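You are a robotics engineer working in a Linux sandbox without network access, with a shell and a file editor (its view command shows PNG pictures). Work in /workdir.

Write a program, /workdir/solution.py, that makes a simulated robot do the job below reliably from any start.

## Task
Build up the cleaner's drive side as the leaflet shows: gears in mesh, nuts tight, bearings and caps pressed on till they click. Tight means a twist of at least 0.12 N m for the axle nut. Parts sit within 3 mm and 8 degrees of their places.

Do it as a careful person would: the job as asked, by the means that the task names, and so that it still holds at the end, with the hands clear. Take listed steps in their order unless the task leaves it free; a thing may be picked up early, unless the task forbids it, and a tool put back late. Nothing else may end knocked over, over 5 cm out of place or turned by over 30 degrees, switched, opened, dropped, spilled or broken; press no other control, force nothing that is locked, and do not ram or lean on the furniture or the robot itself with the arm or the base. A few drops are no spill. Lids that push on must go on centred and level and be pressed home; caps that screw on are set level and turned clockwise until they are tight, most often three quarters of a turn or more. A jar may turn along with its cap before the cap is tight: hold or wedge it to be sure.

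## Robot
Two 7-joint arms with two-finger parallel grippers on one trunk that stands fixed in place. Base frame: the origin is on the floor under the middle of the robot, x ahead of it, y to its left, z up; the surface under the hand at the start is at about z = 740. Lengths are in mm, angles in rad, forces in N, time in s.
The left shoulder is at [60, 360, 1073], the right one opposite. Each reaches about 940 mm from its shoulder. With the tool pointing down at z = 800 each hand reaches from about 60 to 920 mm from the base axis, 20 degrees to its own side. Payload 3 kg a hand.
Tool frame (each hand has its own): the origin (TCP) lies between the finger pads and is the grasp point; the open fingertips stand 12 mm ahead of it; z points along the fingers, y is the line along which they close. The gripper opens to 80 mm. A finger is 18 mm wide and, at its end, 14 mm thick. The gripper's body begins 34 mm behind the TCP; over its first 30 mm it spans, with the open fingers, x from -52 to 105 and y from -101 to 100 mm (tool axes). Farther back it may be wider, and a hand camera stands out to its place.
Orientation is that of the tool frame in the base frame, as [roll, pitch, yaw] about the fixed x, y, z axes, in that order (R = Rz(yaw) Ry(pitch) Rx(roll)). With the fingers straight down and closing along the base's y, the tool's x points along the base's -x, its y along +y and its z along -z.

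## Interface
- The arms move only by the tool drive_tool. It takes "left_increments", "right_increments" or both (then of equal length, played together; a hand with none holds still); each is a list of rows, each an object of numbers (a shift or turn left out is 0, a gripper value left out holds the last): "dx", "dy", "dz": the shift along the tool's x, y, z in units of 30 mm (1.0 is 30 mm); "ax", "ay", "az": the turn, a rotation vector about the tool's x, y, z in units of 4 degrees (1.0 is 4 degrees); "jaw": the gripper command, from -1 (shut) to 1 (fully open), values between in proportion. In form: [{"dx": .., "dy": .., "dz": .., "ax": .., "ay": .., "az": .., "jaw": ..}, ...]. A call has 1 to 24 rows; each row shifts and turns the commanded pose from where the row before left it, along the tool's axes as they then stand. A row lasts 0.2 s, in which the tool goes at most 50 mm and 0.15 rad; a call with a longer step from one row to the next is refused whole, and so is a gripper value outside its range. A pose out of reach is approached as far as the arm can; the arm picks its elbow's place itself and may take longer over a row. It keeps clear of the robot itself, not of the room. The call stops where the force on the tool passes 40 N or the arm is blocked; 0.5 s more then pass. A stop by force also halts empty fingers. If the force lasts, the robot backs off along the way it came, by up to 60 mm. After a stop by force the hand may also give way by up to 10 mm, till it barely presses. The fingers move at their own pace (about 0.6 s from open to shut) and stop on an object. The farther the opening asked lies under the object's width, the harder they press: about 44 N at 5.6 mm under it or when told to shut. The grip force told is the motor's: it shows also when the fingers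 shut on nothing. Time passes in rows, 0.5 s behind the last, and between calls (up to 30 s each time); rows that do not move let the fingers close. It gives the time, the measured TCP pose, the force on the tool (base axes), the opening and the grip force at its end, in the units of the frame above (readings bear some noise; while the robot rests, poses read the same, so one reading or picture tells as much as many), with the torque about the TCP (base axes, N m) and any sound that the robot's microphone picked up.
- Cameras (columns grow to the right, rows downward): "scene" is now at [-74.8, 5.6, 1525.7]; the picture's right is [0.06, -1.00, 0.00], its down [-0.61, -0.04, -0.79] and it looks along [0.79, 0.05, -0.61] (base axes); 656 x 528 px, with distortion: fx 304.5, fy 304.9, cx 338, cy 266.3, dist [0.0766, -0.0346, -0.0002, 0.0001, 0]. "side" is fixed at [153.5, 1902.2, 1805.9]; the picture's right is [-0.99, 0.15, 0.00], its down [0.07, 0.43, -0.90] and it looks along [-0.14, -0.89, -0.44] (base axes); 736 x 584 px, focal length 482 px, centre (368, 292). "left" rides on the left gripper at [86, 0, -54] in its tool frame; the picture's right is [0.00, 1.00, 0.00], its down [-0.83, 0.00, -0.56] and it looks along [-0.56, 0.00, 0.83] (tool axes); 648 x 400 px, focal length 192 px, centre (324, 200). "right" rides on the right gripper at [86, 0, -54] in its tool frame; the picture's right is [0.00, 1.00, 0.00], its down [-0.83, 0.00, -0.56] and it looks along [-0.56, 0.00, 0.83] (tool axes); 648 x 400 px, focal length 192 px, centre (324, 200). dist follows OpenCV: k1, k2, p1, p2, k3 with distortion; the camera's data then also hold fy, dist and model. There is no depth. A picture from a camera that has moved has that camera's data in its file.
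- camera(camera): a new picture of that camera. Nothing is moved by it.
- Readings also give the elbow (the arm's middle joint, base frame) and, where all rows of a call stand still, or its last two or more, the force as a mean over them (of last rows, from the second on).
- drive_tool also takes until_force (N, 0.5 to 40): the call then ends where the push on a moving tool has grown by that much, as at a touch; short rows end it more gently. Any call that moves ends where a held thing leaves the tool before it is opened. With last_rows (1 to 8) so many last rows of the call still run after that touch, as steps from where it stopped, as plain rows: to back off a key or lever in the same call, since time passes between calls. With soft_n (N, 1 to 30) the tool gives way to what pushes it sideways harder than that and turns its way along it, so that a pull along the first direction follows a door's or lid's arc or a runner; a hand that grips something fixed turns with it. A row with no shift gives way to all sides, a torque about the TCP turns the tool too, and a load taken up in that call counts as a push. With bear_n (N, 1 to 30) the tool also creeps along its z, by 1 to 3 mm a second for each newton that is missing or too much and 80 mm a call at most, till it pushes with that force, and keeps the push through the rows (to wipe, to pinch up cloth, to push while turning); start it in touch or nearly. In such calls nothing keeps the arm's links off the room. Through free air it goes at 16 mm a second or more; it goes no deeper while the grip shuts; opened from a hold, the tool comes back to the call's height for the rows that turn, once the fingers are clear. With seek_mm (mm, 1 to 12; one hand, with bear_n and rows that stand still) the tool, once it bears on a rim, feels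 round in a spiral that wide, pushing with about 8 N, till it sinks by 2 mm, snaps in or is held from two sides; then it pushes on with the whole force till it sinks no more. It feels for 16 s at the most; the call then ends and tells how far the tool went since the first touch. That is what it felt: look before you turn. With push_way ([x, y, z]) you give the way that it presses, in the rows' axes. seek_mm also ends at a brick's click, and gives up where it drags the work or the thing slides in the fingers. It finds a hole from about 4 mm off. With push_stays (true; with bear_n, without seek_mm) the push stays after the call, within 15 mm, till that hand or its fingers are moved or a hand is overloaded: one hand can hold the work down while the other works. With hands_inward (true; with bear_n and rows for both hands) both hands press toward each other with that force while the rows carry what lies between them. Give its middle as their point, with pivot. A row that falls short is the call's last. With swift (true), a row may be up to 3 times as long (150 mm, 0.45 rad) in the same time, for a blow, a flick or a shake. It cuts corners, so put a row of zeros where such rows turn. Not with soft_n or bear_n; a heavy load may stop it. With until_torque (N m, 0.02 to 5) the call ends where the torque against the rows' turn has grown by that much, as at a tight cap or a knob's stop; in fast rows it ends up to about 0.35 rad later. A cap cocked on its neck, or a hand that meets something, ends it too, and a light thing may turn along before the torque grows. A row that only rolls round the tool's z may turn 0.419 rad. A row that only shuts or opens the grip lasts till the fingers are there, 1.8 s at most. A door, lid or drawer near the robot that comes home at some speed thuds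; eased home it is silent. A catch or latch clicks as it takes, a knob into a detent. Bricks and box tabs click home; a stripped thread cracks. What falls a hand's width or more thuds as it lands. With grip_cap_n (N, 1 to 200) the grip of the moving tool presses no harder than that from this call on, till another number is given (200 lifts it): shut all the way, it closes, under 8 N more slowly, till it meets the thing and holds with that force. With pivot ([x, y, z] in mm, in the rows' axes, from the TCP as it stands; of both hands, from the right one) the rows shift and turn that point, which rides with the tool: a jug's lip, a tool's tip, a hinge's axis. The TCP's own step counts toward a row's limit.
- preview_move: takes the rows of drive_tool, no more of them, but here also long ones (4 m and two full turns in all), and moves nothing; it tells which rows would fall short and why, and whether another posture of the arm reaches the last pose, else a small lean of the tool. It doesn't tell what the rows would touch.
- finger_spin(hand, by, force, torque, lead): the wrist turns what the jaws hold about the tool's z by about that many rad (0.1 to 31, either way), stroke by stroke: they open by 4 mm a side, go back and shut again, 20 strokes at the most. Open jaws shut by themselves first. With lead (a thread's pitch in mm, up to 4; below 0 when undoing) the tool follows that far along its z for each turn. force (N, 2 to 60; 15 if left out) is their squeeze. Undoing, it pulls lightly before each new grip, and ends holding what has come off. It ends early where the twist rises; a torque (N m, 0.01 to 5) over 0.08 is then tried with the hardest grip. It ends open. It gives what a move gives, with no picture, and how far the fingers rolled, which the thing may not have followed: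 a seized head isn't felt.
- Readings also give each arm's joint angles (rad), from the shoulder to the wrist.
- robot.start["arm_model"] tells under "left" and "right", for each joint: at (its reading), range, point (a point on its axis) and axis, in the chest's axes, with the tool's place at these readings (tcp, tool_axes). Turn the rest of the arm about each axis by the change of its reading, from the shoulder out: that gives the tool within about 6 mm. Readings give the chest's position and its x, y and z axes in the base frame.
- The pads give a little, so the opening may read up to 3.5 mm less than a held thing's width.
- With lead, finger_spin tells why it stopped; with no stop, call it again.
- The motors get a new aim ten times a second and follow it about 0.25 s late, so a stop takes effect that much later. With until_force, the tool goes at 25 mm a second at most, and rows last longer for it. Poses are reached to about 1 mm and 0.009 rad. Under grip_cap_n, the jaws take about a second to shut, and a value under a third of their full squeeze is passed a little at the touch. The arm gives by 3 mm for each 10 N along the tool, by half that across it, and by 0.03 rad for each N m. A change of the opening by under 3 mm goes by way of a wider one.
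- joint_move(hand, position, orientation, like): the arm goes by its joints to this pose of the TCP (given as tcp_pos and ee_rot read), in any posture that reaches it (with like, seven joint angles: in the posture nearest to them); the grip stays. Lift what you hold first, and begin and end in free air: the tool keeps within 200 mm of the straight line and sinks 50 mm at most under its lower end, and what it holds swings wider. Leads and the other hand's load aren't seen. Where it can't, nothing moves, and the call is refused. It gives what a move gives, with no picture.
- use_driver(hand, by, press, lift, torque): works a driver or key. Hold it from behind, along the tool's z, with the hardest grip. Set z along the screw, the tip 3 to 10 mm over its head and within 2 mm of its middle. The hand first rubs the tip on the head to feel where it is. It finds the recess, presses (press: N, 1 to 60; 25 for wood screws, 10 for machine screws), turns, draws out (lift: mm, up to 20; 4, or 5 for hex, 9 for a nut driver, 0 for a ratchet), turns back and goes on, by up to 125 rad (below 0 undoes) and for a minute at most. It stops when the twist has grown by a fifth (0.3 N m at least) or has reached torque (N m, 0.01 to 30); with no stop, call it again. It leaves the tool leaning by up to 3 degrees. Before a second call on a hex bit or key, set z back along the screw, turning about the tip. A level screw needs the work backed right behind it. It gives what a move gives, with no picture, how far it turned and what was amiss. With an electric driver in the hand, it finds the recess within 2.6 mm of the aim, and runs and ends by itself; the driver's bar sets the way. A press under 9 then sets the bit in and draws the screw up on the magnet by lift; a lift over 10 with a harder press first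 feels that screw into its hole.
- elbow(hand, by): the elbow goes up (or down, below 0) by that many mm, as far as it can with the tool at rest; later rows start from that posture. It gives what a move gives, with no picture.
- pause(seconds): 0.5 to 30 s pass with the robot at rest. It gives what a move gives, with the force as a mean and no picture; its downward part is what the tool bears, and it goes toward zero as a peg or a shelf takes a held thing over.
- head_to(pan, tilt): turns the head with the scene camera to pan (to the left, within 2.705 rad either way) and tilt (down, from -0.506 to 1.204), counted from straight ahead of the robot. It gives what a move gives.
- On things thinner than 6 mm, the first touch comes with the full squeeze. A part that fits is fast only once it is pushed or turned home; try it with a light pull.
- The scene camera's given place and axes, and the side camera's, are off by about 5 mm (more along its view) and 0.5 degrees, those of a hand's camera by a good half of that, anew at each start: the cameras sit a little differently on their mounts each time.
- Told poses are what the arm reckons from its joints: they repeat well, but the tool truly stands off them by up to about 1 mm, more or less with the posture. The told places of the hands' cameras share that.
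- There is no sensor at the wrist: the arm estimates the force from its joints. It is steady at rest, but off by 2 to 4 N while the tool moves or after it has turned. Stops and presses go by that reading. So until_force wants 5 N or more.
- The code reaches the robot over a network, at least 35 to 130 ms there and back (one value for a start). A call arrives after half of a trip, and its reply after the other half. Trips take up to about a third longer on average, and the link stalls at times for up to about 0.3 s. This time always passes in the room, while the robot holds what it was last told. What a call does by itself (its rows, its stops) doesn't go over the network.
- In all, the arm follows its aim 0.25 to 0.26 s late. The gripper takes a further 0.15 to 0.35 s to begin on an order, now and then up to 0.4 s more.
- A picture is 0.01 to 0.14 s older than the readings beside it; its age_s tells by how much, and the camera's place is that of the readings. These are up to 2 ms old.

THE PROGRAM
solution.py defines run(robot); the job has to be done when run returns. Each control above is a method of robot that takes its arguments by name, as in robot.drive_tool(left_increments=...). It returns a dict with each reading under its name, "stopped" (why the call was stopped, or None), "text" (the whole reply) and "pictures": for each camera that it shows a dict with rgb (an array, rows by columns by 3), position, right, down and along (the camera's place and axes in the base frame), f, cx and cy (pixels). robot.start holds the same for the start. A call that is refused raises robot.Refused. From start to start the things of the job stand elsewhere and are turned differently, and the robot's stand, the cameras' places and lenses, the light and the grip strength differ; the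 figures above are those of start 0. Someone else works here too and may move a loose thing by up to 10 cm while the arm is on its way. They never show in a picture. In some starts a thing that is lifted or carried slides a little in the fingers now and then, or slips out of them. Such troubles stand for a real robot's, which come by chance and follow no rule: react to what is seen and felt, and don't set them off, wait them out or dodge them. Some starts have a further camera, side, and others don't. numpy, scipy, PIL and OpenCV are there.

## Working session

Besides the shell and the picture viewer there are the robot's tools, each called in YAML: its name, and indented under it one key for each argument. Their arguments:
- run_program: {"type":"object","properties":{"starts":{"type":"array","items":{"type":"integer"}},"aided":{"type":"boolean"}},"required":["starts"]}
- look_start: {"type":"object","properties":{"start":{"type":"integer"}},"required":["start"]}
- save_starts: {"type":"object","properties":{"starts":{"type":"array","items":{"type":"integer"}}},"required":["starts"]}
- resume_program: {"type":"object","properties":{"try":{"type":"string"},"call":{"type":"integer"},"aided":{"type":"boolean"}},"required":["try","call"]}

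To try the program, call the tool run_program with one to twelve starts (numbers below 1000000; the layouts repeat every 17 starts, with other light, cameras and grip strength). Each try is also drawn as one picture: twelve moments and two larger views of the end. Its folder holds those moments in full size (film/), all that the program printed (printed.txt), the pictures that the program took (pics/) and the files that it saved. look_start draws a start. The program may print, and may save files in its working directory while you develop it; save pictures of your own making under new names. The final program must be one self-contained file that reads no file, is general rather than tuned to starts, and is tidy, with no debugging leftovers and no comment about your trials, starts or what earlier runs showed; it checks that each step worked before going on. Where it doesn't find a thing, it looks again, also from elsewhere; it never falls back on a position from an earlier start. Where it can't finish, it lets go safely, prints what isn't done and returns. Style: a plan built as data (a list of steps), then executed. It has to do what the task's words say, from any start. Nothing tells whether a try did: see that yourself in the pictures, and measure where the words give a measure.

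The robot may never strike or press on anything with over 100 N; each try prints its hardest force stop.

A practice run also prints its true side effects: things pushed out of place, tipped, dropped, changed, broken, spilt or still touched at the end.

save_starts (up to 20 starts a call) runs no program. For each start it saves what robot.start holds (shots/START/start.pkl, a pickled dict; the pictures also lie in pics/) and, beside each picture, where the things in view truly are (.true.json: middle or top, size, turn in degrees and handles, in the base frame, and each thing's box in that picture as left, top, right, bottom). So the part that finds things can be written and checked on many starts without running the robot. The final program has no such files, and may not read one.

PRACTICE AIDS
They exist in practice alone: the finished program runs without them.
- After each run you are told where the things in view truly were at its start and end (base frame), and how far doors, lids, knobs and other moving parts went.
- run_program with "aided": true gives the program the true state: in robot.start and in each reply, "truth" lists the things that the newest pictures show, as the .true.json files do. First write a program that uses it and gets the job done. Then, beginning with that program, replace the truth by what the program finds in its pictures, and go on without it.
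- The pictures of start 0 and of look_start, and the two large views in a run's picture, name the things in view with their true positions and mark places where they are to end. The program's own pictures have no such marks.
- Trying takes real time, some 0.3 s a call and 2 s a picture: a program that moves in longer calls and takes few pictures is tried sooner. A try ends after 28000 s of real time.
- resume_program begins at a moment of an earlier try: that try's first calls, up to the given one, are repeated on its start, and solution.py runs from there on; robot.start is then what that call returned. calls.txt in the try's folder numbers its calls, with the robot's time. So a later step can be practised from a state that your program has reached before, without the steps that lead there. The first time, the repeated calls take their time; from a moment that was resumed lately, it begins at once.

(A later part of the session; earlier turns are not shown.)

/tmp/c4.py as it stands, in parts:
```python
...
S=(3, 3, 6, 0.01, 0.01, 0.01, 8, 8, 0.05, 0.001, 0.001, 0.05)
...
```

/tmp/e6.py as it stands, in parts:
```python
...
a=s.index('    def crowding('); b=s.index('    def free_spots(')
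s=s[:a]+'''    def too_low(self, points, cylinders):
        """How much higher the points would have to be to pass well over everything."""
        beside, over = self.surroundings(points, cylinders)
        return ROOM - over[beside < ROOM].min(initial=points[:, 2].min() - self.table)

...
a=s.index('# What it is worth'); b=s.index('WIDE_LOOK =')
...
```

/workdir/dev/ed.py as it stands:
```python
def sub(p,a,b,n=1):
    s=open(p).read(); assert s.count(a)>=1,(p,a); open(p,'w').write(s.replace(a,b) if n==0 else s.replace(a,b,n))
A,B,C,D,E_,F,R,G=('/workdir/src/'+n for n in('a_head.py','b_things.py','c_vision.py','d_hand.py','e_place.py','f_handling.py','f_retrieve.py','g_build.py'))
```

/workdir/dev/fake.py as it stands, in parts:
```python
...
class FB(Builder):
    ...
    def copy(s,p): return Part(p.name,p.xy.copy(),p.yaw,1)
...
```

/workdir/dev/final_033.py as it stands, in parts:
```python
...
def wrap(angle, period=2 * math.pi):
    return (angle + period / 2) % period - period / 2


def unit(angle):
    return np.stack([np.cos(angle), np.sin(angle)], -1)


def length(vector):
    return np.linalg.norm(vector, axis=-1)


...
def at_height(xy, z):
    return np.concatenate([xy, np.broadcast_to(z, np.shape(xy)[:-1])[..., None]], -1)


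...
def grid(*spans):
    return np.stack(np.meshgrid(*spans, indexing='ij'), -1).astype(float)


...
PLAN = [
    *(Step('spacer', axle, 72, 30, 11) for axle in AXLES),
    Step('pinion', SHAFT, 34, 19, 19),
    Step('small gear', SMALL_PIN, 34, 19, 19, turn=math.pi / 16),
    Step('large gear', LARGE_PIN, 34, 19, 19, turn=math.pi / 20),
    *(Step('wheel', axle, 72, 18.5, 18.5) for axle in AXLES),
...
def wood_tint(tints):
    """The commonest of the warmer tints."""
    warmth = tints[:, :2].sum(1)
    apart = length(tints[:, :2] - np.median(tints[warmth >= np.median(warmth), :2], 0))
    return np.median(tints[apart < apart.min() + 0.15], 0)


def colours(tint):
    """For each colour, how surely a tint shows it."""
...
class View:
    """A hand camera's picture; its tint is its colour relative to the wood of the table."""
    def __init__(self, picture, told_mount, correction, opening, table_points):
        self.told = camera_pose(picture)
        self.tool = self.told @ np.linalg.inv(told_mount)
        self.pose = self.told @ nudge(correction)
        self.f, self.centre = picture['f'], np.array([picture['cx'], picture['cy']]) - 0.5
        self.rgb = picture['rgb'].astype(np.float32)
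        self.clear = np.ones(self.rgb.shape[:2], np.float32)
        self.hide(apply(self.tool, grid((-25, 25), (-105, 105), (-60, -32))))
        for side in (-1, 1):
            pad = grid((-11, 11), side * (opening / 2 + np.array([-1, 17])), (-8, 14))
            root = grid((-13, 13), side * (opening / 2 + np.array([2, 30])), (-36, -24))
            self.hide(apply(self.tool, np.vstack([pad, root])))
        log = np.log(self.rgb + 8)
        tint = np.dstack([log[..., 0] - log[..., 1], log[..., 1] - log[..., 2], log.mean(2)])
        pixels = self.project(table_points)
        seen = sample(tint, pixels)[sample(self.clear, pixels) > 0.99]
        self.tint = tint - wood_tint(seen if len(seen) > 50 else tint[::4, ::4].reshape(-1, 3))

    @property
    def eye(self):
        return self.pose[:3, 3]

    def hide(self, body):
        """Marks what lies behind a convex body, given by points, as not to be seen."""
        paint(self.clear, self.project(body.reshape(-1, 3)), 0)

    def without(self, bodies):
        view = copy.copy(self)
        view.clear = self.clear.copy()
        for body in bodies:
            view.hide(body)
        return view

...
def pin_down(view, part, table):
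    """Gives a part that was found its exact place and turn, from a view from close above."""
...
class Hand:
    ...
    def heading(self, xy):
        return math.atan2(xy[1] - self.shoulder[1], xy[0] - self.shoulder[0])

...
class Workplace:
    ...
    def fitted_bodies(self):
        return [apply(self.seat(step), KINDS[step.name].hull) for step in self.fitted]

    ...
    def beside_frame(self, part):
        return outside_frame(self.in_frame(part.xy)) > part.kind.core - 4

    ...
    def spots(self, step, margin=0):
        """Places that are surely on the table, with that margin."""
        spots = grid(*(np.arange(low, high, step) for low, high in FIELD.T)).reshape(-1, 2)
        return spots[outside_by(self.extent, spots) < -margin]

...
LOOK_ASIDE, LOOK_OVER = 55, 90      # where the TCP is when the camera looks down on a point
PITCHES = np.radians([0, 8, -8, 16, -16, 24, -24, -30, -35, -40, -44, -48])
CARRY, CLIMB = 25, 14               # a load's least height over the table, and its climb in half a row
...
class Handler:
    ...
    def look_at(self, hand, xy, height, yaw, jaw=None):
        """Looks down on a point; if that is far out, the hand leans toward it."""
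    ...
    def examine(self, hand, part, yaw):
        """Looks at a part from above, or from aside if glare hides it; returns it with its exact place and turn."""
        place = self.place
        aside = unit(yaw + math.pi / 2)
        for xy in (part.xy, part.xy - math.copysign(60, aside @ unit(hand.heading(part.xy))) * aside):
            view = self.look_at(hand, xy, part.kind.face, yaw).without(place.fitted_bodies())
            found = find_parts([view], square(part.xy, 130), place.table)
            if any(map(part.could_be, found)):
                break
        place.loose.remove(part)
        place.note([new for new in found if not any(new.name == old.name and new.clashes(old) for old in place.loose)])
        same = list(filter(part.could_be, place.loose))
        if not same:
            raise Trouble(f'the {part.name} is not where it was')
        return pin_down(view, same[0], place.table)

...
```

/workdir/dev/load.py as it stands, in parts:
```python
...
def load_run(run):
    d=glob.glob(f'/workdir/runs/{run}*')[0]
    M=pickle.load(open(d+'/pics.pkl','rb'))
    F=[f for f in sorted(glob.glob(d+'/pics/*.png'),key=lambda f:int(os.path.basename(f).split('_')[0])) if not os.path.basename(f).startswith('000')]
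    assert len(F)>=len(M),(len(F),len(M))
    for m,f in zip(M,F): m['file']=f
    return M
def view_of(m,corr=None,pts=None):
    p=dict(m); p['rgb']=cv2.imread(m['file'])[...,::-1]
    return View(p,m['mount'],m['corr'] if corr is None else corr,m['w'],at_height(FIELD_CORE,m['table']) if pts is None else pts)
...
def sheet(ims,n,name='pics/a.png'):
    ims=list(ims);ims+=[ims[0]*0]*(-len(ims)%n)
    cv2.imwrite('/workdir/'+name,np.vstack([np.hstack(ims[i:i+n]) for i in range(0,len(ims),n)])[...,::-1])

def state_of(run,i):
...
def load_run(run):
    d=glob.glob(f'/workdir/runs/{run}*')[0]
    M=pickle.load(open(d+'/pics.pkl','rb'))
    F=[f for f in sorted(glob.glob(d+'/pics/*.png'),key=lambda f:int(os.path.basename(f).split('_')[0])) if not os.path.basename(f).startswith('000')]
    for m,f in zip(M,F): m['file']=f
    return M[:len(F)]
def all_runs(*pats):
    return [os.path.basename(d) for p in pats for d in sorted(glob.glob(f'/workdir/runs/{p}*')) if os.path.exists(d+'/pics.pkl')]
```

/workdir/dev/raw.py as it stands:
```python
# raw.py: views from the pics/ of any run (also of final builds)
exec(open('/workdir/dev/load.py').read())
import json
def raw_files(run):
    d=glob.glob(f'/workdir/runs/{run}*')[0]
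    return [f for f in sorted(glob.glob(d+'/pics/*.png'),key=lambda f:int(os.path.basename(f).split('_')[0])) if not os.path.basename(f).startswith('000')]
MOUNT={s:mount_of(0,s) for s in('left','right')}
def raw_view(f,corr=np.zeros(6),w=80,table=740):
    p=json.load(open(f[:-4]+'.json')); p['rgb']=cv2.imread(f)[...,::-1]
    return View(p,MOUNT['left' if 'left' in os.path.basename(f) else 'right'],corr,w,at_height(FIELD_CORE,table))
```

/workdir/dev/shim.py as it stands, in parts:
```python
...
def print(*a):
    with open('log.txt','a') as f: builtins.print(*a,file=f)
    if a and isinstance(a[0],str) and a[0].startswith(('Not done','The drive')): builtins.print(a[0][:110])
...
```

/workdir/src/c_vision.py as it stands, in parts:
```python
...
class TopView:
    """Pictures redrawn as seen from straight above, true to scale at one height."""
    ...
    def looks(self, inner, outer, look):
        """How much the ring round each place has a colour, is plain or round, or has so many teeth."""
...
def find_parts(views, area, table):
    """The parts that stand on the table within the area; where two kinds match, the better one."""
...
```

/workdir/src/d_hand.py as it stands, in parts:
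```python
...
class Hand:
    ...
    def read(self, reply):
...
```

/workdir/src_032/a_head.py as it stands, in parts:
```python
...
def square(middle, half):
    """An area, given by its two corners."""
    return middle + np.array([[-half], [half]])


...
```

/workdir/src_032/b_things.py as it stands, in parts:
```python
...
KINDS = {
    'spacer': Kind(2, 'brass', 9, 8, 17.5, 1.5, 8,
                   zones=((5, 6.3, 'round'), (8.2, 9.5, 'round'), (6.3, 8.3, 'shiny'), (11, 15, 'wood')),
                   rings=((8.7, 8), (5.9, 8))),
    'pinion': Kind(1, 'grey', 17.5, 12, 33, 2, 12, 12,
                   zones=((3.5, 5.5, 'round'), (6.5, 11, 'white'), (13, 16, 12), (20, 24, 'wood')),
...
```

run_program:
  starts: [522,523,524,525,526,527]

```text
start 522: the program ran to its end; ended at 1509 s after 617 calls; force stops 0; side effects: none; picture: runs/034_start522/film.png
truly, at the start (base frame, mm): cleaner side frame middle [823.0, -41.0, 776.0], turned 82.0 degrees; white pinion middle [830.0, 202.0, 746.0], turned -43.0 degrees; large idler gear middle [641.0, -234.0, 746.0], turned -84.0 degrees; small idler gear middle [593.0, 68.0, 746.0], turned 0.0 degrees; axle spacer middle [706.0, 58.0, 744.0], turned 180.0 degrees; drive wheel middle [775.0, 309.0, 761.0], turned 14.0 degrees; bumper roller middle [625.0, 221.0, 749.0], turned 18.0 degrees; axle spacer middle [668.0, -403.0, 744.0], turned -23.0 degrees; drive wheel middle [823.0, -322.0, 761.0], turned -112.0 degrees; bumper roller middle [632.0, -337.0, 749.0], turned 122.0 degrees; gear cover middle [619.0, -34.0, 751.0], turned -64.0 degrees; sealed bearing middle [834.0, 408.0, 744.0], turned 60.0 degrees; axle nut middle [667.0, 291.0, 747.0], turned -27.0 degrees; sealed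 bearing middle [561.0, -411.0, 744.0], turned 41.0 degrees; axle nut middle [730.0, -386.0, 747.0], turned 73.0 degrees; push cap middle [632.0, -457.0, 746.0], turned -13.0 degrees
truly, at the end (base frame, mm): cleaner side frame middle [726.0, -117.0, 776.0], turned 88.0 degrees; large idler gear middle [725.0, -152.0, 765.0], turned -82.0 degrees; small idler gear middle [728.0, -76.0, 765.0], turned 141.0 degrees; drive wheel middle [730.0, -26.0, 780.0], turned 2.0 degrees; bumper roller middle [732.0, 46.0, 763.0], turned -75.0 degrees; drive wheel middle [723.0, -207.0, 780.0], turned -109.0 degrees; bumper roller middle [720.0, -279.0, 763.0], turned -150.0 degrees; gear cover middle [727.0, -111.0, 787.0], turned -92.0 degrees; sealed bearing middle [730.0, -26.0, 800.0], turned 26.0 degrees; axle nut middle [730.0, -26.0, 812.0], turned 110.0 degrees; sealed bearing middle [723.0, -207.0, 800.0], turned 40.0 degrees; axle nut middle [723.0, -207.0, 812.0], turned -145.0 degrees; push cap middle [720.0, -280.0, 779.0], turned 53.0 degrees; push cap middle [733.0, 46.0, 780.0], turned -83.0 degrees; push cap middle [769.0, -113.0, 792.0], turned -154.0 degrees; push cap middle [685.0, -110.0, 792.0], turned 142.0 degrees
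the spacer did not come between the fingers: trying again
the spacer slipped from the fingers: trying again
the wheel slipped from the fingers: trying again
the nut slipped from the fingers: trying again
The drive side is built up.

start 523: the program ran to its end; ended at 1269 s after 503 calls; force stops 0; side effects: none; picture: runs/034_start523/film.png
truly, at the start (base frame, mm): cleaner side frame middle [770.0, 15.0, 776.0], turned -90.0 degrees; white pinion middle [879.0, -81.0, 746.0], turned -67.0 degrees; large idler gear middle [609.0, -65.0, 746.0], turned -113.0 degrees; small idler gear middle [645.0, 212.0, 746.0], turned -131.0 degrees; axle spacer middle [581.0, 56.0, 744.0], turned -45.0 degrees; drive wheel middle [955.0, 360.0, 761.0], turned -97.0 degrees; bumper roller middle [604.0, 133.0, 749.0], turned 45.0 degrees; axle spacer middle [615.0, -169.0, 744.0], turned -102.0 degrees; drive wheel middle [793.0, -417.0, 761.0], turned -156.0 degrees; bumper roller middle [726.0, -240.0, 749.0], turned 109.0 degrees; gear cover middle [786.0, 375.0, 751.0], turned -121.0 degrees; sealed bearing middle [755.0, 273.0, 744.0], turned 113.0 degrees; axle nut middle [627.0, 27.0, 747.0], turned 103.0 degrees; sealed bearing middle [602.0, -233.0, 744.0], turned 43.0 degrees; axle nut middle [784.0, -264.0, 747.0], turned -111.0 degrees; push cap middle [670.0, -150.0, 746.0], turned -162.0 degrees
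truly, at the end (base frame, mm): cleaner side frame middle [717.0, 57.0, 776.0], turned -90.0 degrees; large idler gear middle [717.0, 92.0, 765.0], turned -68.0 degrees; small idler gear middle [717.0, 16.0, 765.0], turned 98.0 degrees; drive wheel middle [717.0, 147.0, 780.0], turned -99.0 degrees; bumper roller middle [717.0, 220.0, 763.0], turned -45.0 degrees; drive wheel middle [717.0, -34.0, 780.0], turned -161.0 degrees; bumper roller middle [717.0, -107.0, 763.0], turned -161.0 degrees; gear cover middle [717.0, 52.0, 787.0], turned -90.0 degrees; sealed bearing middle [717.0, 147.0, 800.0], turned 111.0 degrees; axle nut middle [717.0, 147.0, 812.0], turned -111.0 degrees; sealed bearing middle [717.0, -34.0, 800.0], turned 13.0 degrees; axle nut middle [717.0, -34.0, 812.0], turned 34.0 degrees; push cap middle [717.0, -106.0, 779.0], turned -112.0 degrees; push cap middle [717.0, 219.0, 780.0], turned 168.0 degrees; push cap middle [675.0, 52.0, 792.0], turned -2.0 degrees; push cap middle [759.0, 51.0, 792.0], turned -152.0 degrees
the spacer left the fingers over its pin
The drive side is built up.

start 524: the program ran to its end; ended at 1332 s after 547 calls; force stops 0; side effects: none; picture: runs/034_start524/film.png
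truly, at the start (base frame, mm): cleaner side frame middle [764.0, -41.0, 776.0], turned -90.0 degrees; white pinion middle [863.0, -30.0, 746.0], turned 162.0 degrees; large idler gear middle [640.0, 25.0, 746.0], turned -112.0 degrees; small idler gear middle [610.0, 266.0, 746.0], turned 165.0 degrees; axle spacer middle [700.0, 315.0, 744.0], turned -59.0 degrees; drive wheel middle [794.0, 212.0, 761.0], turned 168.0 degrees; bumper roller middle [692.0, 216.0, 749.0], turned 98.0 degrees; axle spacer middle [716.0, -417.0, 744.0], turned 117.0 degrees; drive wheel middle [760.0, -312.0, 761.0], turned 95.0 degrees; bumper roller middle [633.0, -429.0, 749.0], turned -89.0 degrees; gear cover middle [606.0, -218.0, 751.0], turned 93.0 degrees; sealed bearing middle [893.0, 127.0, 744.0], turned -147.0 degrees; axle nut middle [629.0, 150.0, 747.0], turned -70.0 degrees; sealed bearing middle [886.0, -217.0, 744.0], turned 161.0 degrees; axle nut middle [883.0, -152.0, 747.0], turned -151.0 degrees; push cap middle [684.0, -284.0, 746.0], turned 105.0 degrees
truly, at the end (base frame, mm): cleaner side frame middle [721.0, -64.0, 776.0], turned -93.0 degrees; large idler gear middle [723.0, -28.0, 765.0], turned -117.0 degrees; small idler gear middle [719.0, -104.0, 765.0], turned -104.0 degrees; drive wheel middle [726.0, 27.0, 780.0], turned 173.0 degrees; bumper roller middle [730.0, 99.0, 763.0], turned 5.0 degrees; drive wheel middle [716.0, -154.0, 780.0], turned 86.0 degrees; bumper roller middle [712.0, -226.0, 763.0], turned -1.0 degrees; gear cover middle [721.0, -68.0, 787.0], turned 87.0 degrees; sealed bearing middle [726.0, 27.0, 800.0], turned 179.0 degrees; axle nut middle [726.0, 27.0, 812.0], turned 92.0 degrees; sealed bearing middle [716.0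, -154.0, 800.0], turned 161.0 degrees; axle nut middle [716.0, -154.0, 812.0], turned -52.0 degrees; push cap middle [712.0, -227.0, 779.0], turned 131.0 degrees; push cap middle [730.0, 99.0, 779.0], turned 157.0 degrees; push cap middle [763.0, -71.0, 791.0], turned 96.0 degrees; push cap middle [679.0, -66.0, 791.0], turned 135.0 degrees
truly, parts that move: white spares box right lid wing turns from 90 (shut) to 0 (open) degrees: 0 at the start, 0 to 0 on the way, 0 at the end
The drive side is built up.

start 525: the program ran to its end; ended at 1288 s after 515 calls; force stops 0; side effects: none; picture: runs/034_start525/film.png
truly, at the start (base frame, mm): cleaner side frame middle [795.0, -82.0, 776.0], turned -90.0 degrees; white pinion middle [545.0, -65.0, 746.0], turned 33.0 degrees; large idler gear middle [635.0, -206.0, 746.0], turned -112.0 degrees; small idler gear middle [557.0, -172.0, 746.0], turned -172.0 degrees; axle spacer middle [680.0, 176.0, 744.0], turned -32.0 degrees; drive wheel middle [944.0, 253.0, 761.0], turned 66.0 degrees; bumper roller middle [783.0, 262.0, 749.0], turned 33.0 degrees; axle spacer middle [901.0, -121.0, 744.0], turned 132.0 degrees; drive wheel middle [872.0, -370.0, 761.0], turned -61.0 degrees; bumper roller middle [691.0, -348.0, 749.0], turned 100.0 degrees; gear cover middle [642.0, -68.0, 751.0], turned -103.0 degrees; sealed bearing middle [786.0, 420.0, 744.0], turned -37.0 degrees; axle nut middle [740.0, 187.0, 747.0], turned -4.0 degrees; sealed bearing middle [595.0, -479.0, 744.0], turned 66.0 degrees; axle nut middle [713.0, -469.0, 747.0], turned 41.0 degrees; push cap middle [540.0, -405.0, 746.0], turned 71.0 degrees
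truly, at the end (base frame, mm): cleaner side frame middle [730.0, -76.0, 776.0], turned -89.0 degrees; large idler gear middle [730.0, -41.0, 765.0], turned 134.0 degrees; small idler gear middle [731.0, -117.0, 765.0], turned -151.0 degrees; drive wheel middle [730.0, 14.0, 780.0], turned 34.0 degrees; bumper roller middle [728.0, 87.0, 763.0], turned -76.0 degrees; drive wheel middle [732.0, -167.0, 780.0], turned -69.0 degrees; bumper roller middle [732.0, -239.0, 763.0], turned -169.0 degrees; gear cover middle [730.0, -81.0, 787.0], turned -89.0 degrees; sealed bearing middle [730.0, 14.0, 800.0], turned 33.0 degrees; axle nut middle [729.0, 15.0, 812.0], turned 172.0 degrees; sealed bearing middle [732.0, -167.0, 800.0], turned 67.0 degrees; axle nut middle [731.0, -167.0, 812.0], turned -176.0 degrees; push cap middle [688.0, -82.0, 792.0], turned 70.0 degrees; push cap middle [729.0, 87.0, 779.0], turned -34.0 degrees; push cap middle [732.0, -239.0, 779.0], turned 18.0 degrees; push cap middle [772.0, -81.0, 791.0], turned 1.0 degrees
The drive side is built up.

start 526: the program ran to its end; ended at 1379 s after 544 calls; force stops 0; side effects: none; picture: runs/034_start526/film.png
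truly, at the start (base frame, mm): cleaner side frame middle [770.0, 65.0, 776.0], turned -90.0 degrees; white pinion middle [599.0, 149.0, 746.0], turned -1.0 degrees; large idler gear middle [639.0, -255.0, 746.0], turned 83.0 degrees; small idler gear middle [606.0, 350.0, 746.0], turned 68.0 degrees; axle spacer middle [710.0, 297.0, 744.0], turned -134.0 degrees; drive wheel middle [824.0, 356.0, 761.0], turned -90.0 degrees; bumper roller middle [725.0, 348.0, 749.0], turned 65.0 degrees; axle spacer middle [632.0, -51.0, 744.0], turned -25.0 degrees; drive wheel middle [791.0, -210.0, 761.0], turned -145.0 degrees; bumper roller middle [572.0, -140.0, 749.0], turned -126.0 degrees; gear cover middle [902.0, 155.0, 751.0], turned 157.0 degrees; sealed bearing middle [885.0, 465.0, 744.0], turned -162.0 degrees; axle nut middle [706.0, 434.0, 747.0], turned 118.0 degrees; sealed bearing middle [865.0, -78.0, 744.0], turned 63.0 degrees; axle nut middle [627.0, -347.0, 747.0], turned 81.0 degrees; push cap middle [830.0, -308.0, 746.0], turned -60.0 degrees
truly, at the end (base frame, mm): cleaner side frame middle [729.0, 86.0, 776.0], turned -89.0 degrees; white pinion middle [729.0, 81.0, 765.0], turned -28.0 degrees; large idler gear middle [729.0, 122.0, 765.0], turned -11.0 degrees; small idler gear middle [730.0, 46.0, 765.0], turned -78.0 degrees; drive wheel middle [728.0, 177.0, 780.0], turned -85.0 degrees; bumper roller middle [726.0, 249.0, 763.0], turned -24.0 degrees; drive wheel middle [731.0, -4.0, 780.0], turned -147.0 degrees; bumper roller middle [733.0, -77.0, 763.0], turned -36.0 degrees; gear cover middle [730.0, 81.0, 787.0], turned 91.0 degrees; sealed bearing middle [728.0, 177.0, 800.0], turned 176.0 degrees; axle nut middle [728.0, 177.0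, 812.0], turned -99.0 degrees; sealed bearing middle [731.0, -4.0, 800.0], turned 135.0 degrees; axle nut middle [731.0, -5.0, 812.0], turned -125.0 degrees; push cap middle [688.0, 81.0, 792.0], turned -158.0 degrees; push cap middle [772.0, 82.0, 792.0], turned 36.0 degrees; push cap middle [733.0, -76.0, 780.0], turned -46.0 degrees
the nut did not come between the fingers: trying again
The drive side is built up.

start 527: the program ran to its end; ended at 1873 s after 735 calls; force stops 0; side effects: none; picture: runs/034_start527/film.png
truly, at the start (base frame, mm): cleaner side frame middle [783.0, -103.0, 776.0], turned -86.0 degrees; white pinion middle [656.0, 209.0, 746.0], turned 34.0 degrees; large idler gear middle [906.0, -167.0, 746.0], turned 166.0 degrees; small idler gear middle [606.0, 78.0, 746.0], turned 138.0 degrees; axle spacer middle [755.0, 249.0, 744.0], turned 56.0 degrees; drive wheel middle [840.0, 237.0, 761.0], turned 171.0 degrees; bumper roller middle [590.0, 327.0, 749.0], turned -174.0 degrees; axle spacer middle [553.0, -456.0, 744.0], turned 157.0 degrees; drive wheel middle [696.0, -366.0, 761.0], turned 174.0 degrees; bumper roller middle [633.0, -246.0, 749.0], turned -82.0 degrees; gear cover middle [615.0, -130.0, 751.0], turned -100.0 degrees; sealed bearing middle [847.0, 125.0, 744.0], turned 174.0 degrees; axle nut middle [673.0, 49.0, 747.0], turned 160.0 degrees; sealed bearing middle [568.0, -322.0, 744.0], turned -123.0 degrees; axle nut middle [561.0, -223.0, 747.0], turned -12.0 degrees; push cap middle [775.0, -375.0, 746.0], turned 86.0 degrees
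truly, at the end (base frame, mm): cleaner side frame middle [743.0, -123.0, 776.0], turned -96.0 degrees; white pinion middle [743.0, -128.0, 765.0], turned 146.0 degrees; large idler gear middle [747.0, -88.0, 765.0], turned 161.0 degrees; small idler gear middle [740.0, -164.0, 765.0], turned 98.0 degrees; drive wheel middle [753.0, -33.0, 780.0], turned 149.0 degrees; bumper roller middle [728.0, -285.0, 763.0], turned -59.0 degrees; drive wheel middle [734.0, -214.0, 780.0], turned 171.0 degrees; bumper roller middle [560.0, -209.0, 749.0], turned -82.0 degrees; gear cover middle [615.0, -130.0, 751.0], turned -100.0 degrees; sealed bearing middle [753.0, -33.0, 800.0], turned 177.0 degrees; axle nut middle [752.0, -33.0, 812.0], turned -61.0 degrees; axle nut middle [735.0, -214.0, 812.0], turned 136.0 degrees; push cap middle [775.0, -375.0, 746.0], turned 86.0 degrees; push cap middle [666.0, 147.0, 746.0], turned 74.0 degrees; push cap middle [694.0, -443.0, 746.0], turned -119.0 degrees; push cap middle [751.0, 151.0, 746.0], turned 59.0 degrees
the roller is not where it was: trying again
the roller is not where it was: trying again
the roller is not where it was: trying again
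the roller is not where it was: trying again
the roller is not where it was: trying again
the roller is not where it was: trying again
the roller is not where it was: trying again
the roller is not where it was: trying again
the roller is not where it was: trying again
the roller is not where it was: trying again
the roller is not where it was: trying again
Not done: roller at (-163, 0); cover at (5, 0); cap at (163, 0); cap at (-163, 0); cap at (5, 42); cap at (5, -42)
```

```bash
cd /workdir; cat > /tmp/h1.py <<'E'
exec(open('/workdir/dev/raw.py').read())
F=raw_files('034_start527')
for i,f in enumerate(F):
    if i>=55:
        p=json.load(open(f[:-4]+'.json')); print(i,os.path.basename(f),np.round(p['position']),np.round(p['along'],2))
E
python3 /tmp/h1.py | head -70
```

```text
55 386_right.png [ 577. -248.  898.] [-0.28  0.49 -0.83]
56 393_right.png [ 750. -238.  920.] [-0.31  0.46 -0.83]
57 395_right.png [ 784. -284.  890.] [-0.31  0.46 -0.83]
58 412_right.png [653.  74. 897.] [ 0.37 -0.43 -0.82]
59 418_right.png [735.  -5. 919.] [ 0.31 -0.47 -0.83]
60 420_right.png [705.  40. 889.] [ 0.31 -0.47 -0.83]
61 435_right.png [ 612. -267.  900.] [ 0.36  0.43 -0.83]
62 437_right.png [ 566. -229.  900.] [ 0.36  0.43 -0.83]
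63 441_left.png [559. 326. 902.] [ 0.56  0.   -0.83]
64 452_right.png [533. 222. 901.] [ 0.52 -0.19 -0.83]
65 459_right.png [ 727. -315.  901.] [ 0.06  0.56 -0.83]
66 461_right.png [ 723. -369.  859.] [ 0.05  0.56 -0.83]
67 481_left.png [ 636.  360. 1015.] [-0.18 -0.   -0.98]
68 483_left.png [ 867.  360. 1015.] [-0.18 -0.   -0.98]
69 485_left.png [ 842.   59. 1016.] [-0.16  0.06 -0.99]
70 487_left.png [ 630.   52. 1014.] [-0.16  0.09 -0.98]
71 492_right.png [ 637. -359. 1013.] [-0.18  0.   -0.98]
72 494_right.png [ 867. -358. 1013.] [-0.18 -0.   -0.98]
73 496_right.png [ 844.  -57. 1013.] [-0.16 -0.07 -0.98]
74 499_right.png [ 631.  -52. 1013.] [-0.16 -0.08 -0.98]
75 503_right.png [ 662. -254.  901.] [-0.53  0.19 -0.83]
76 517_left.png [ 533. -226.  904.] [ 0.48  0.28 -0.83]
77 519_left.png [ 503. -174.  903.] [ 0.48  0.28 -0.83]
78 522_left.png [ 646.  470. 1015.] [-0.17 -0.04 -0.98]
79 526_left.png [ 875.  468. 1015.] [-0.17 -0.03 -0.98]
80 528_left.png [ 855.  166. 1014.] [-0.17  0.05 -0.98]
81 533_left.png [ 644.  163. 1016.] [-0.17  0.05 -0.98]
82 538_right.png [ 648. -469. 1013.] [-0.18  0.03 -0.98]
83 540_right.png [ 877. -466. 1012.] [-0.18  0.02 -0.98]
84 542_right.png [ 855. -164. 1013.] [-0.17 -0.04 -0.98]
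85 544_right.png [ 644. -161. 1013.] [-0.17 -0.06 -0.98]
86 548_left.png [ 529. -219.  901.] [ 0.53  0.19 -0.83]
87 550_left.png [ 510. -162.  903.] [ 0.53  0.19 -0.83]
88 553_left.png [ 586.  326. 1015.] [-0.17  0.01 -0.98]
89 555_left.png [ 816.  328. 1016.] [-0.17  0.   -0.99]
90 558_left.png [ 791.   26. 1015.] [-0.16  0.07 -0.98]
91 560_left.png [ 577.   20. 1015.] [-0.15  0.1  -0.98]
92 565_right.png [ 588. -325. 1012.] [-0.18 -0.01 -0.98]
93 567_right.png [ 817. -326. 1012.] [-0.18 -0.01 -0.98]
94 569_right.png [ 793.  -25. 1013.] [-0.16 -0.08 -0.98]
95 571_right.png [ 578.  -18. 1013.] [-0.14 -0.1  -0.98]
96 575_left.png [ 530. -219.  902.] [ 0.53  0.19 -0.83]
97 577_left.png [ 510. -162.  902.] [ 0.53  0.2  -0.83]
98 580_left.png [ 617.  404. 1014.] [-0.17 -0.01 -0.98]
99 582_left.png [ 848.  403. 1014.] [-0.18 -0.01 -0.98]
100 585_left.png [ 823.  102. 1015.] [-0.17  0.06 -0.98]
101 587_left.png [ 611.   97. 1015.] [-0.16  0.07 -0.98]
102 594_right.png [ 618. -403. 1012.] [-0.18  0.02 -0.98]
103 598_right.png [ 848. -402. 1013.] [-0.17  0.01 -0.98]
104 600_right.png [ 825. -101. 1012.] [-0.17 -0.06 -0.98]
105 602_right.png [ 611.  -94. 1013.] [-0.16 -0.08 -0.98]
106 606_left.png [ 530. -219.  900.] [ 0.53  0.2  -0.82]
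107 608_left.png [ 510. -162.  902.] [ 0.53  0.19 -0.83]
108 611_left.png [ 637.  360. 1015.] [-0.18 -0.   -0.98]
109 616_left.png [ 866.  360. 1014.] [-0.18 -0.   -0.98]
110 618_left.png [ 843.   60. 1016.] [-0.16  0.06 -0.98]
111 620_left.png [ 630.   54. 1015.] [-0.16  0.08 -0.98]
112 627_right.png [ 637. -359. 1013.] [-0.17  0.   -0.98]
113 629_right.png [ 868. -358. 1013.] [-0.18  0.   -0.98]
114 631_right.png [ 844.  -58. 1012.] [-0.17 -0.07 -0.98]
115 633_right.png [ 630.  -52. 1012.] [-0.15 -0.08 -0.98]
116 637_left.png [ 529. -219.  902.] [ 0.53  0.19 -0.83]
117 639_left.png [ 510. -161.  903.] [ 0.53  0.19 -0.83]
118 642_left.png [ 644.  470. 1016.] [-0.17 -0.03 -0.98]
119 646_left.png [ 875.  469. 1016.] [-0.17 -0.03 -0.98]
120 649_left.png [ 855.  167. 1016.] [-0.17  0.04 -0.98]
121 651_left.png [ 643.  163. 1015.] [-0.16  0.05 -0.98]
122 658_right.png [ 647. -470. 1012.] [-0.18  0.03 -0.98]
123 660_right.png [ 876. -466. 1013.] [-0.18  0.02 -0.98]
124 662_right.png [ 856. -166. 1012.] [-0.17 -0.04 -0.98]
```

```bash
cd /workdir && cat > /tmp/h2.py <<'E'
exec(open('/workdir/dev/raw.py').read())
F=raw_files('034_start527')
ims=[]
for i in (61,62,75,76,77,86):
    v=raw_view(F[i]); ims.append(v.rgb.astype(np.uint8))
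    print(i,[(p.name,p.xy,round(float(p.score),2)) for p in find_parts([v],square(np.array([560.,-209]),130),740)])
    top=TopView([v],square(np.array([560.,-209]),40),758)
    Z=[top.looks(*z) for z in KINDS['roller'].zones]; S=np.prod(np.clip(Z,0,None),0)**.5
    k=np.unravel_index((Z[0].clip(0)*Z[3].clip(0)).argmax(),S.shape)
    print('    ',top.xy[k],[round(float(z[k]),2) for z in Z],top.tint[k[0]+11,k[1]],top.tint[k[0]+22,k[1]],top.tint[k[0]-22,k[1]])
sheet(ims,2)
E
python3 /tmp/h2.py
```

```text
61 [('cover', array([ 614., -131.]), 0.91), ('roller', array([ 632., -244.]), 0.66)]
     [ 528. -172.] [0.25, 0.01, 0.35, 0.07, 0.24] [0.01 0.02 0.  ] [0.02 0.02 0.01] [-0.    0.01  0.02]
62 [('cover', array([ 614., -131.]), 0.92)]
     [ 522. -203.] [0.14, 0.0, 0.5, 0.11, 0.53] [ 0.01  0.03 -0.25] [ 0.02  0.03 -0.38] [ 0.   -0.   -0.18]
75 [('cover', array([ 616., -133.]), 0.93), ('roller', array([ 633., -245.]), 0.9)]
     [ 524. -225.] [0.2, 0.02, 0.48, 0.14, 0.48] [-0.16 -0.26 -0.54] [ 0.01 -0.   -0.13] [ 0.04  0.05 -0.38]
76 [('cover', array([ 614., -131.]), 0.9)]
     [ 559. -209.] [0.95, 0.0, 0.99, 0.66, 1.0] [-0.13 -0.16 -0.5 ] [ 0.02 -0.02 -0.33] [ 0.02  0.01 -0.76]
77 [('cover', array([ 612., -129.]), 0.9), ('roller', array([ 559., -208.]), 0.58)]
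     [ 559. -208.] [0.96, 0.43, 0.99, 0.84, 0.97] [-0.13 -0.19 -0.17] [ 0.03  0.05 -0.74] [ 0.01 -0.01 -0.74]
86 [('cover', array([ 614., -131.]), 0.9)]
     [ 559. -209.] [0.94, 0.0, 0.99, 0.75, 1.0] [-0.12 -0.16 -0.65] [ 0.02  0.06 -0.93] [ 0.02  0.   -0.72]
```

View /workdir/pics/a.png

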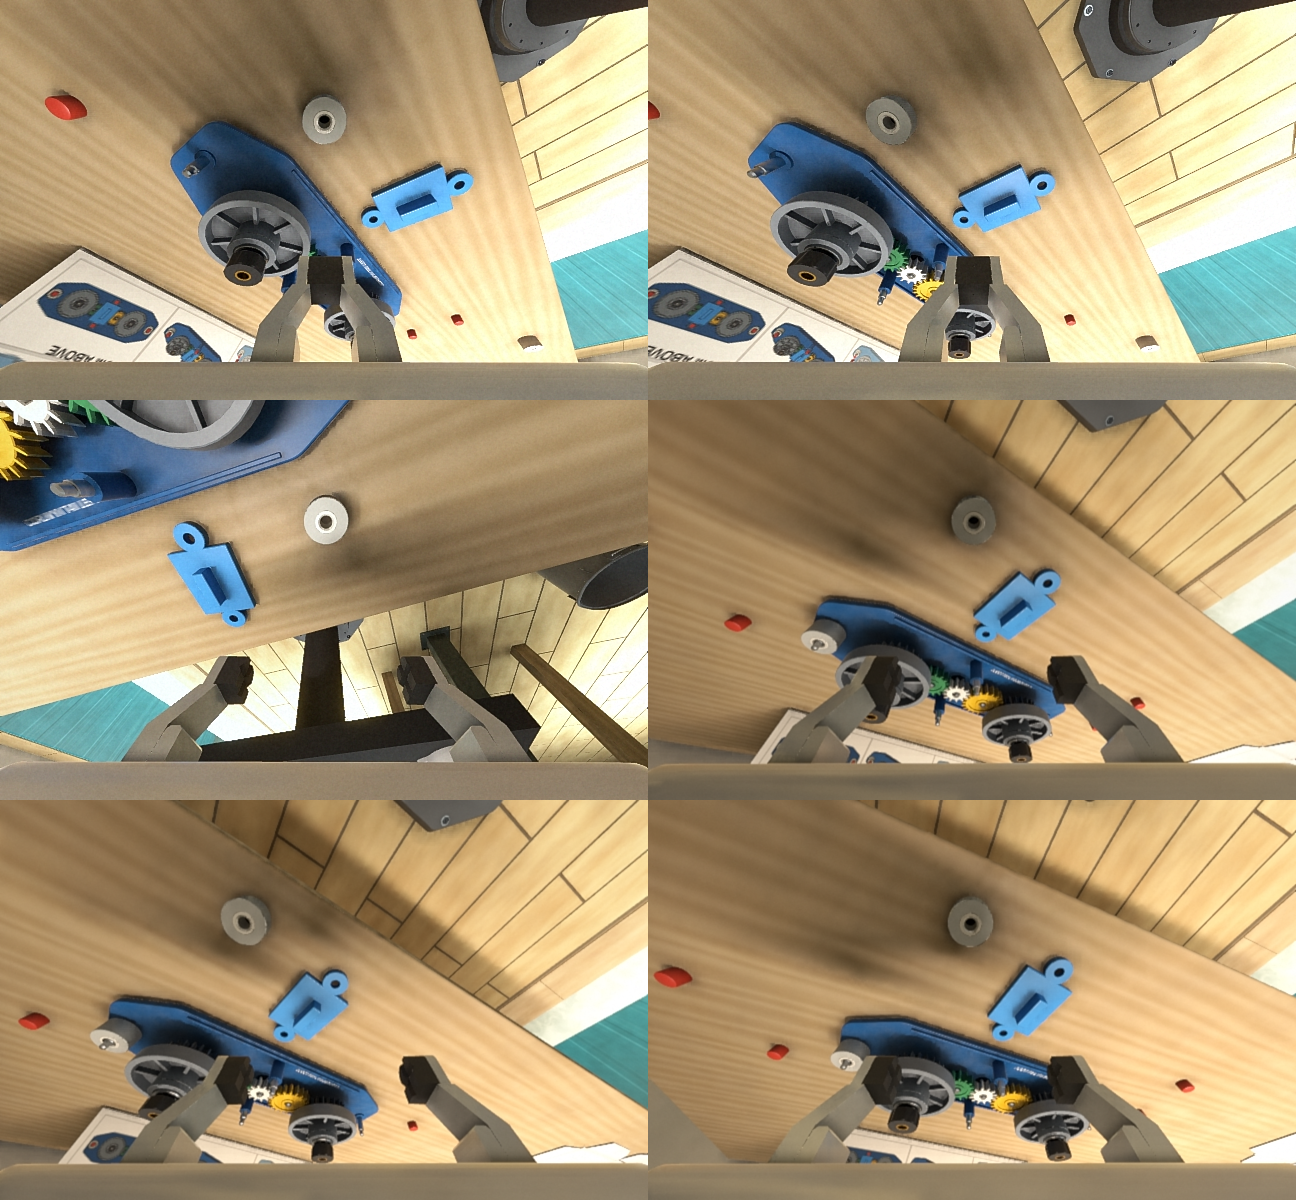

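```bash
cd /workdir && cp -r src src_033 && cat > /tmp/e3.py <<'E'
exec(open('/workdir/dev/ed.py').read())
sub(C,"""        self.tint = tint - wood_tint(seen if len(seen) > 50 else tint[::4, ::4].reshape(-1, 3))
""","""        self.tint = tint - wood_tint(seen if len(seen) > 50 else tint[::4, ::4].reshape(-1, 3))
        self.tint[..., 2] += self.shade()
""")
sub(C,"""    def hide(self, body):""","""    def shade(self):
        \"\"\"For each pixel: by how much a shadow darkens the wood round it.\"\"\"
        wood = colours(self.tint)['wood'] * self.clear
        weight, light = (cv2.GaussianBlur(image, (0, 0), 15) for image in (wood, wood * self.tint[..., 2]))
        return (-light / (weight + 0.02)).clip(0)

    def hide(self, body):""")
sub(F,"""        \"\"\"Looks at a part from above, or from aside if glare hides it; returns it with its exact place and turn.\"\"\"
        place = self.place
        aside = unit(yaw + math.pi / 2)
        for xy in (part.xy, part.xy - math.copysign(60, aside @ unit(hand.heading(part.xy))) * aside):
            view = self.look_at(hand, xy, part.kind.face, yaw).without(place.fitted_bodies())
""","""        \"\"\"Looks at a part from above, and from elsewhere if need be; returns it with its exact place and turn.\"\"\"
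        place, across = self.place, unit(yaw + math.pi / 2)
        outward = math.copysign(1, across @ unit(hand.heading(part.xy))) * across
        for aside, higher in CLOSE_LOOKS:
            view = self.look_at(hand, part.xy + aside * outward, part.kind.face + higher, yaw)
            view = view.without(place.fitted_bodies())
""")
sub(F,"""PITCHES = np.radians""","""CLOSE_LOOKS = (0, 0), (-60, 0), (40, 70)    # how far aside and how much higher, in case glare or shade hides a part
PITCHES = np.radians""")
E
python3 /tmp/e3.py; cat > /tmp/h3.py <<'E'
exec(open('/workdir/dev/raw.py').read())
F=raw_files('034_start527')
pts=at_height(grid(np.arange(535,900,6),np.arange(-450,330,6)),740)
for i in (61,62,75,76,77,86,87,96,97,106,107):
    f=F[i]; p=json.load(open(f[:-4]+'.json')); p['rgb']=cv2.imread(f)[...,::-1]
    t=time.time(); v=View(p,MOUNT['left' if 'left' in os.path.basename(f) else 'right'],np.zeros(6),80,pts); t=time.time()-t
    print(i,round(t,2),v.tint.dtype,[(p.name,p.xy,round(float(p.score),2)) for p in find_parts([v],square(np.array([560.,-209]),130),740)])
E
python3 /tmp/h3.py
cat > /tmp/h4.py <<'E'
exec(open('/workdir/dev/load.py').read())
from multiprocessing import Pool
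import builtins
def print(*a,**k):
    if not(a and isinstance(a[0],str) and a[0].startswith('  ')): builtins.print(*a,**k)
SH=View.shade
def one(run):
    cv2.setNumThreads(1)
    out=[]; M=load_run(run); P=state_of(run,3).place
    pts=at_height(P.spots(6)[None],P.table)
    for i,m in enumerate(M[:140]):
        if m['who']!='look_at<examine': continue
        res=[]
        for sh in (lambda s:0,SH):
            View.shade=sh
            P.frame=m['frame']; P.fitted=[PLAN[k] for k in m['fitted']]
            v=view_of(m,pts=pts).without(P.fitted_bodies())
            c=(v.eye[:2]+31*v.pose[:2,2]/length(v.pose[:2,2])).round()
            L=[p for p in find_parts([v],square(c,110),m['table']) if P.beside_frame(p)]
            res.append([(p.name,p.xy.copy(),float(p.score),length(p.xy-c),pin_down(v,p,m['table']).yaw if p.kind.teeth and length(p.xy-c)<30 else 0) for p in L])
        out.append((run,i,res,m['loose']))
    return out
if __name__=='__main__':
    runs=all_runs('033','025','024')+['032_start514','032_start515']
    with Pool(2) as Pl: res=sum(Pl.map(one,runs,1),[])
    pickle.dump(res,open('/tmp/h4.pkl','wb'))
    import collections
    sc=collections.defaultdict(list); dy=collections.defaultdict(list)
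    for run,i,(old,new),loose in res:
        for A_,B_,tag in ((old,new,'LOST'),(new,old,'NEW')):
            for n,xy,s,d,yaw in A_:
                m=[q for q in B_ if q[0]==n and length(q[1]-xy)<5]
                if not m:
                    known=any(l[0]==n and length(l[1]-xy)<12 for l in loose)
                    if tag=='LOST' or not known: print(tag,run,i,n,xy,round(s,2),round(d),'known' if known else 'UNKNOWN')
                elif tag=='LOST' and d<30:
                    sc[n].append((s,m[0][2])); k=KINDS[n]
                    if k.teeth: dy[n].append(math.degrees(abs(wrap(yaw-m[0][4],2*math.pi/(8 if n=='wheel' else k.fold)))))
    for n,v in sc.items(): v=np.array(v); print(n,len(v),'old',np.sort(v[:,0])[:3],'new',np.sort(v[:,1])[:3],'max yaw change',round(max(dy[n],default=0),1))
E
time timeout 500 python3 /tmp/h4.py
```

```text
61 0.07 float32 [('cover', array([ 614., -131.]), 0.92), ('roller', array([ 632., -244.]), 0.88)]
62 0.06 float32 [('cover', array([ 614., -131.]), 0.92), ('roller', array([ 631., -243.]), 0.77)]
75 0.06 float32 [('cover', array([ 616., -133.]), 0.92), ('roller', array([ 633., -245.]), 0.9)]
76 0.06 float32 [('cover', array([ 614., -131.]), 0.9), ('roller', array([ 559., -209.]), 0.79)]
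77 0.05 float32 [('cover', array([ 612., -129.]), 0.9), ('roller', array([ 559., -208.]), 0.88)]
86 0.06 float32 [('cover', array([ 614., -131.]), 0.9), ('roller', array([ 559., -209.]), 0.84)]
87 0.06 float32 [('cover', array([ 614., -129.]), 0.9), ('roller', array([ 560., -208.]), 0.87)]
96 0.06 float32 [('cover', array([ 614., -129.]), 0.9), ('roller', array([ 559., -208.]), 0.85)]
97 0.06 float32 [('cover', array([ 614., -129.]), 0.9), ('roller', array([ 560., -208.]), 0.88)]
106 0.05 float32 [('cover', array([ 614., -131.]), 0.9), ('roller', array([ 559., -208.]), 0.87)]
107 0.05 float32 [('cover', array([ 614., -129.]), 0.9), ('roller', array([ 559., -208.]), 0.87)]
LOST 033_start508 18 small gear [ 560. -170.] 0.4 131 known
LOST 025_start433 32 wheel [ 811. -230.] 0.3 103 known
LOST 024_start408 29 cap [751. 151.] 0.74 100 known
cover 27 old [0.8  0.84 0.84] new [0.8  0.84 0.84] max yaw change 0
spacer 50 old [0.72 0.83 0.85] new [0.74 0.83 0.84] max yaw change 0
wheel 63 old [0.71 0.71 0.72] new [0.71 0.71 0.72] max yaw change 0.8
cap 93 old [0.94 0.94 0.94] new [0.94 0.94 0.94] max yaw change 0
pinion 36 old [0.77 0.93 0.94] new [0.93 0.93 0.94] max yaw change 0.7
small gear 26 old [0.93 0.94 0.94] new [0.92 0.93 0.94] max yaw change 0.0
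large gear 29 old [0.9  0.93 0.93] new [0.93 0.93 0.93] max yaw change 0.0
bearing 52 old [0.64 0.66 0.66] new [0.65 0.67 0.67] max yaw change 0
nut 48 old [0.66 0.67 0.69] new [0.65 0.67 0.69] max yaw change 0
roller 40 old [0.66 0.67 0.82] new [0.86 0.88 0.89] max yaw change 0
real	3m53.815s
user	7m15.215s
sys	0m3.055s
```

```bash
cd /workdir && python3 - <<'E'
import pickle
for run,i,(old,new),loose in pickle.load(open('/tmp/h4.pkl','rb')):
    if run=='024_start408' and i==29: print(old,new,sep='\n')
E
sed -i 's/Pool(4)/Pool(2)/' dev/stock.py; time timeout 560 python3 dev/stock.py
```

```text
[('spacer', array([755., 248.]), 0.8896713256835938, np.float64(3.605551275463989), 0), ('cap', array([751., 151.]), 0.735489547252655, np.float64(100.17983829094555), 0)]
[('spacer', array([755., 248.]), 0.8857458829879761, np.float64(3.605551275463989), 0), ('cap', array([750., 157.]), 0.7373056411743164, np.float64(94.26027795418386), 0)]
75 starts; time 27.8
spacer [0.56 0.57 0.61 0.62 0.65 0.66] 0.8
pinion [0.49 0.58 0.87 0.89 0.9  0.92] 0.95
small gear [0.73 0.78 0.81 0.83 0.83 0.87] 0.94
large gear [0.77 0.84 0.87 0.87 0.87 0.88] 0.95
wheel [0.37 0.42 0.42 0.42 0.43 0.44] 0.69
bearing [0.52 0.55 0.56 0.57 0.58 0.58] 0.74
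nut [0.46 0.48 0.49 0.51 0.51 0.52] 0.69
roller [0.48 0.51 0.54 0.54 0.56 0.59] 0.88
cover [0.72 0.82 0.82 0.85 0.85 0.85] 0.9
cap [0.76 0.77 0.77 0.78 0.78 0.78] 0.89
real	8m43.821s
user	15m32.985s
sys	0m6.665s
```

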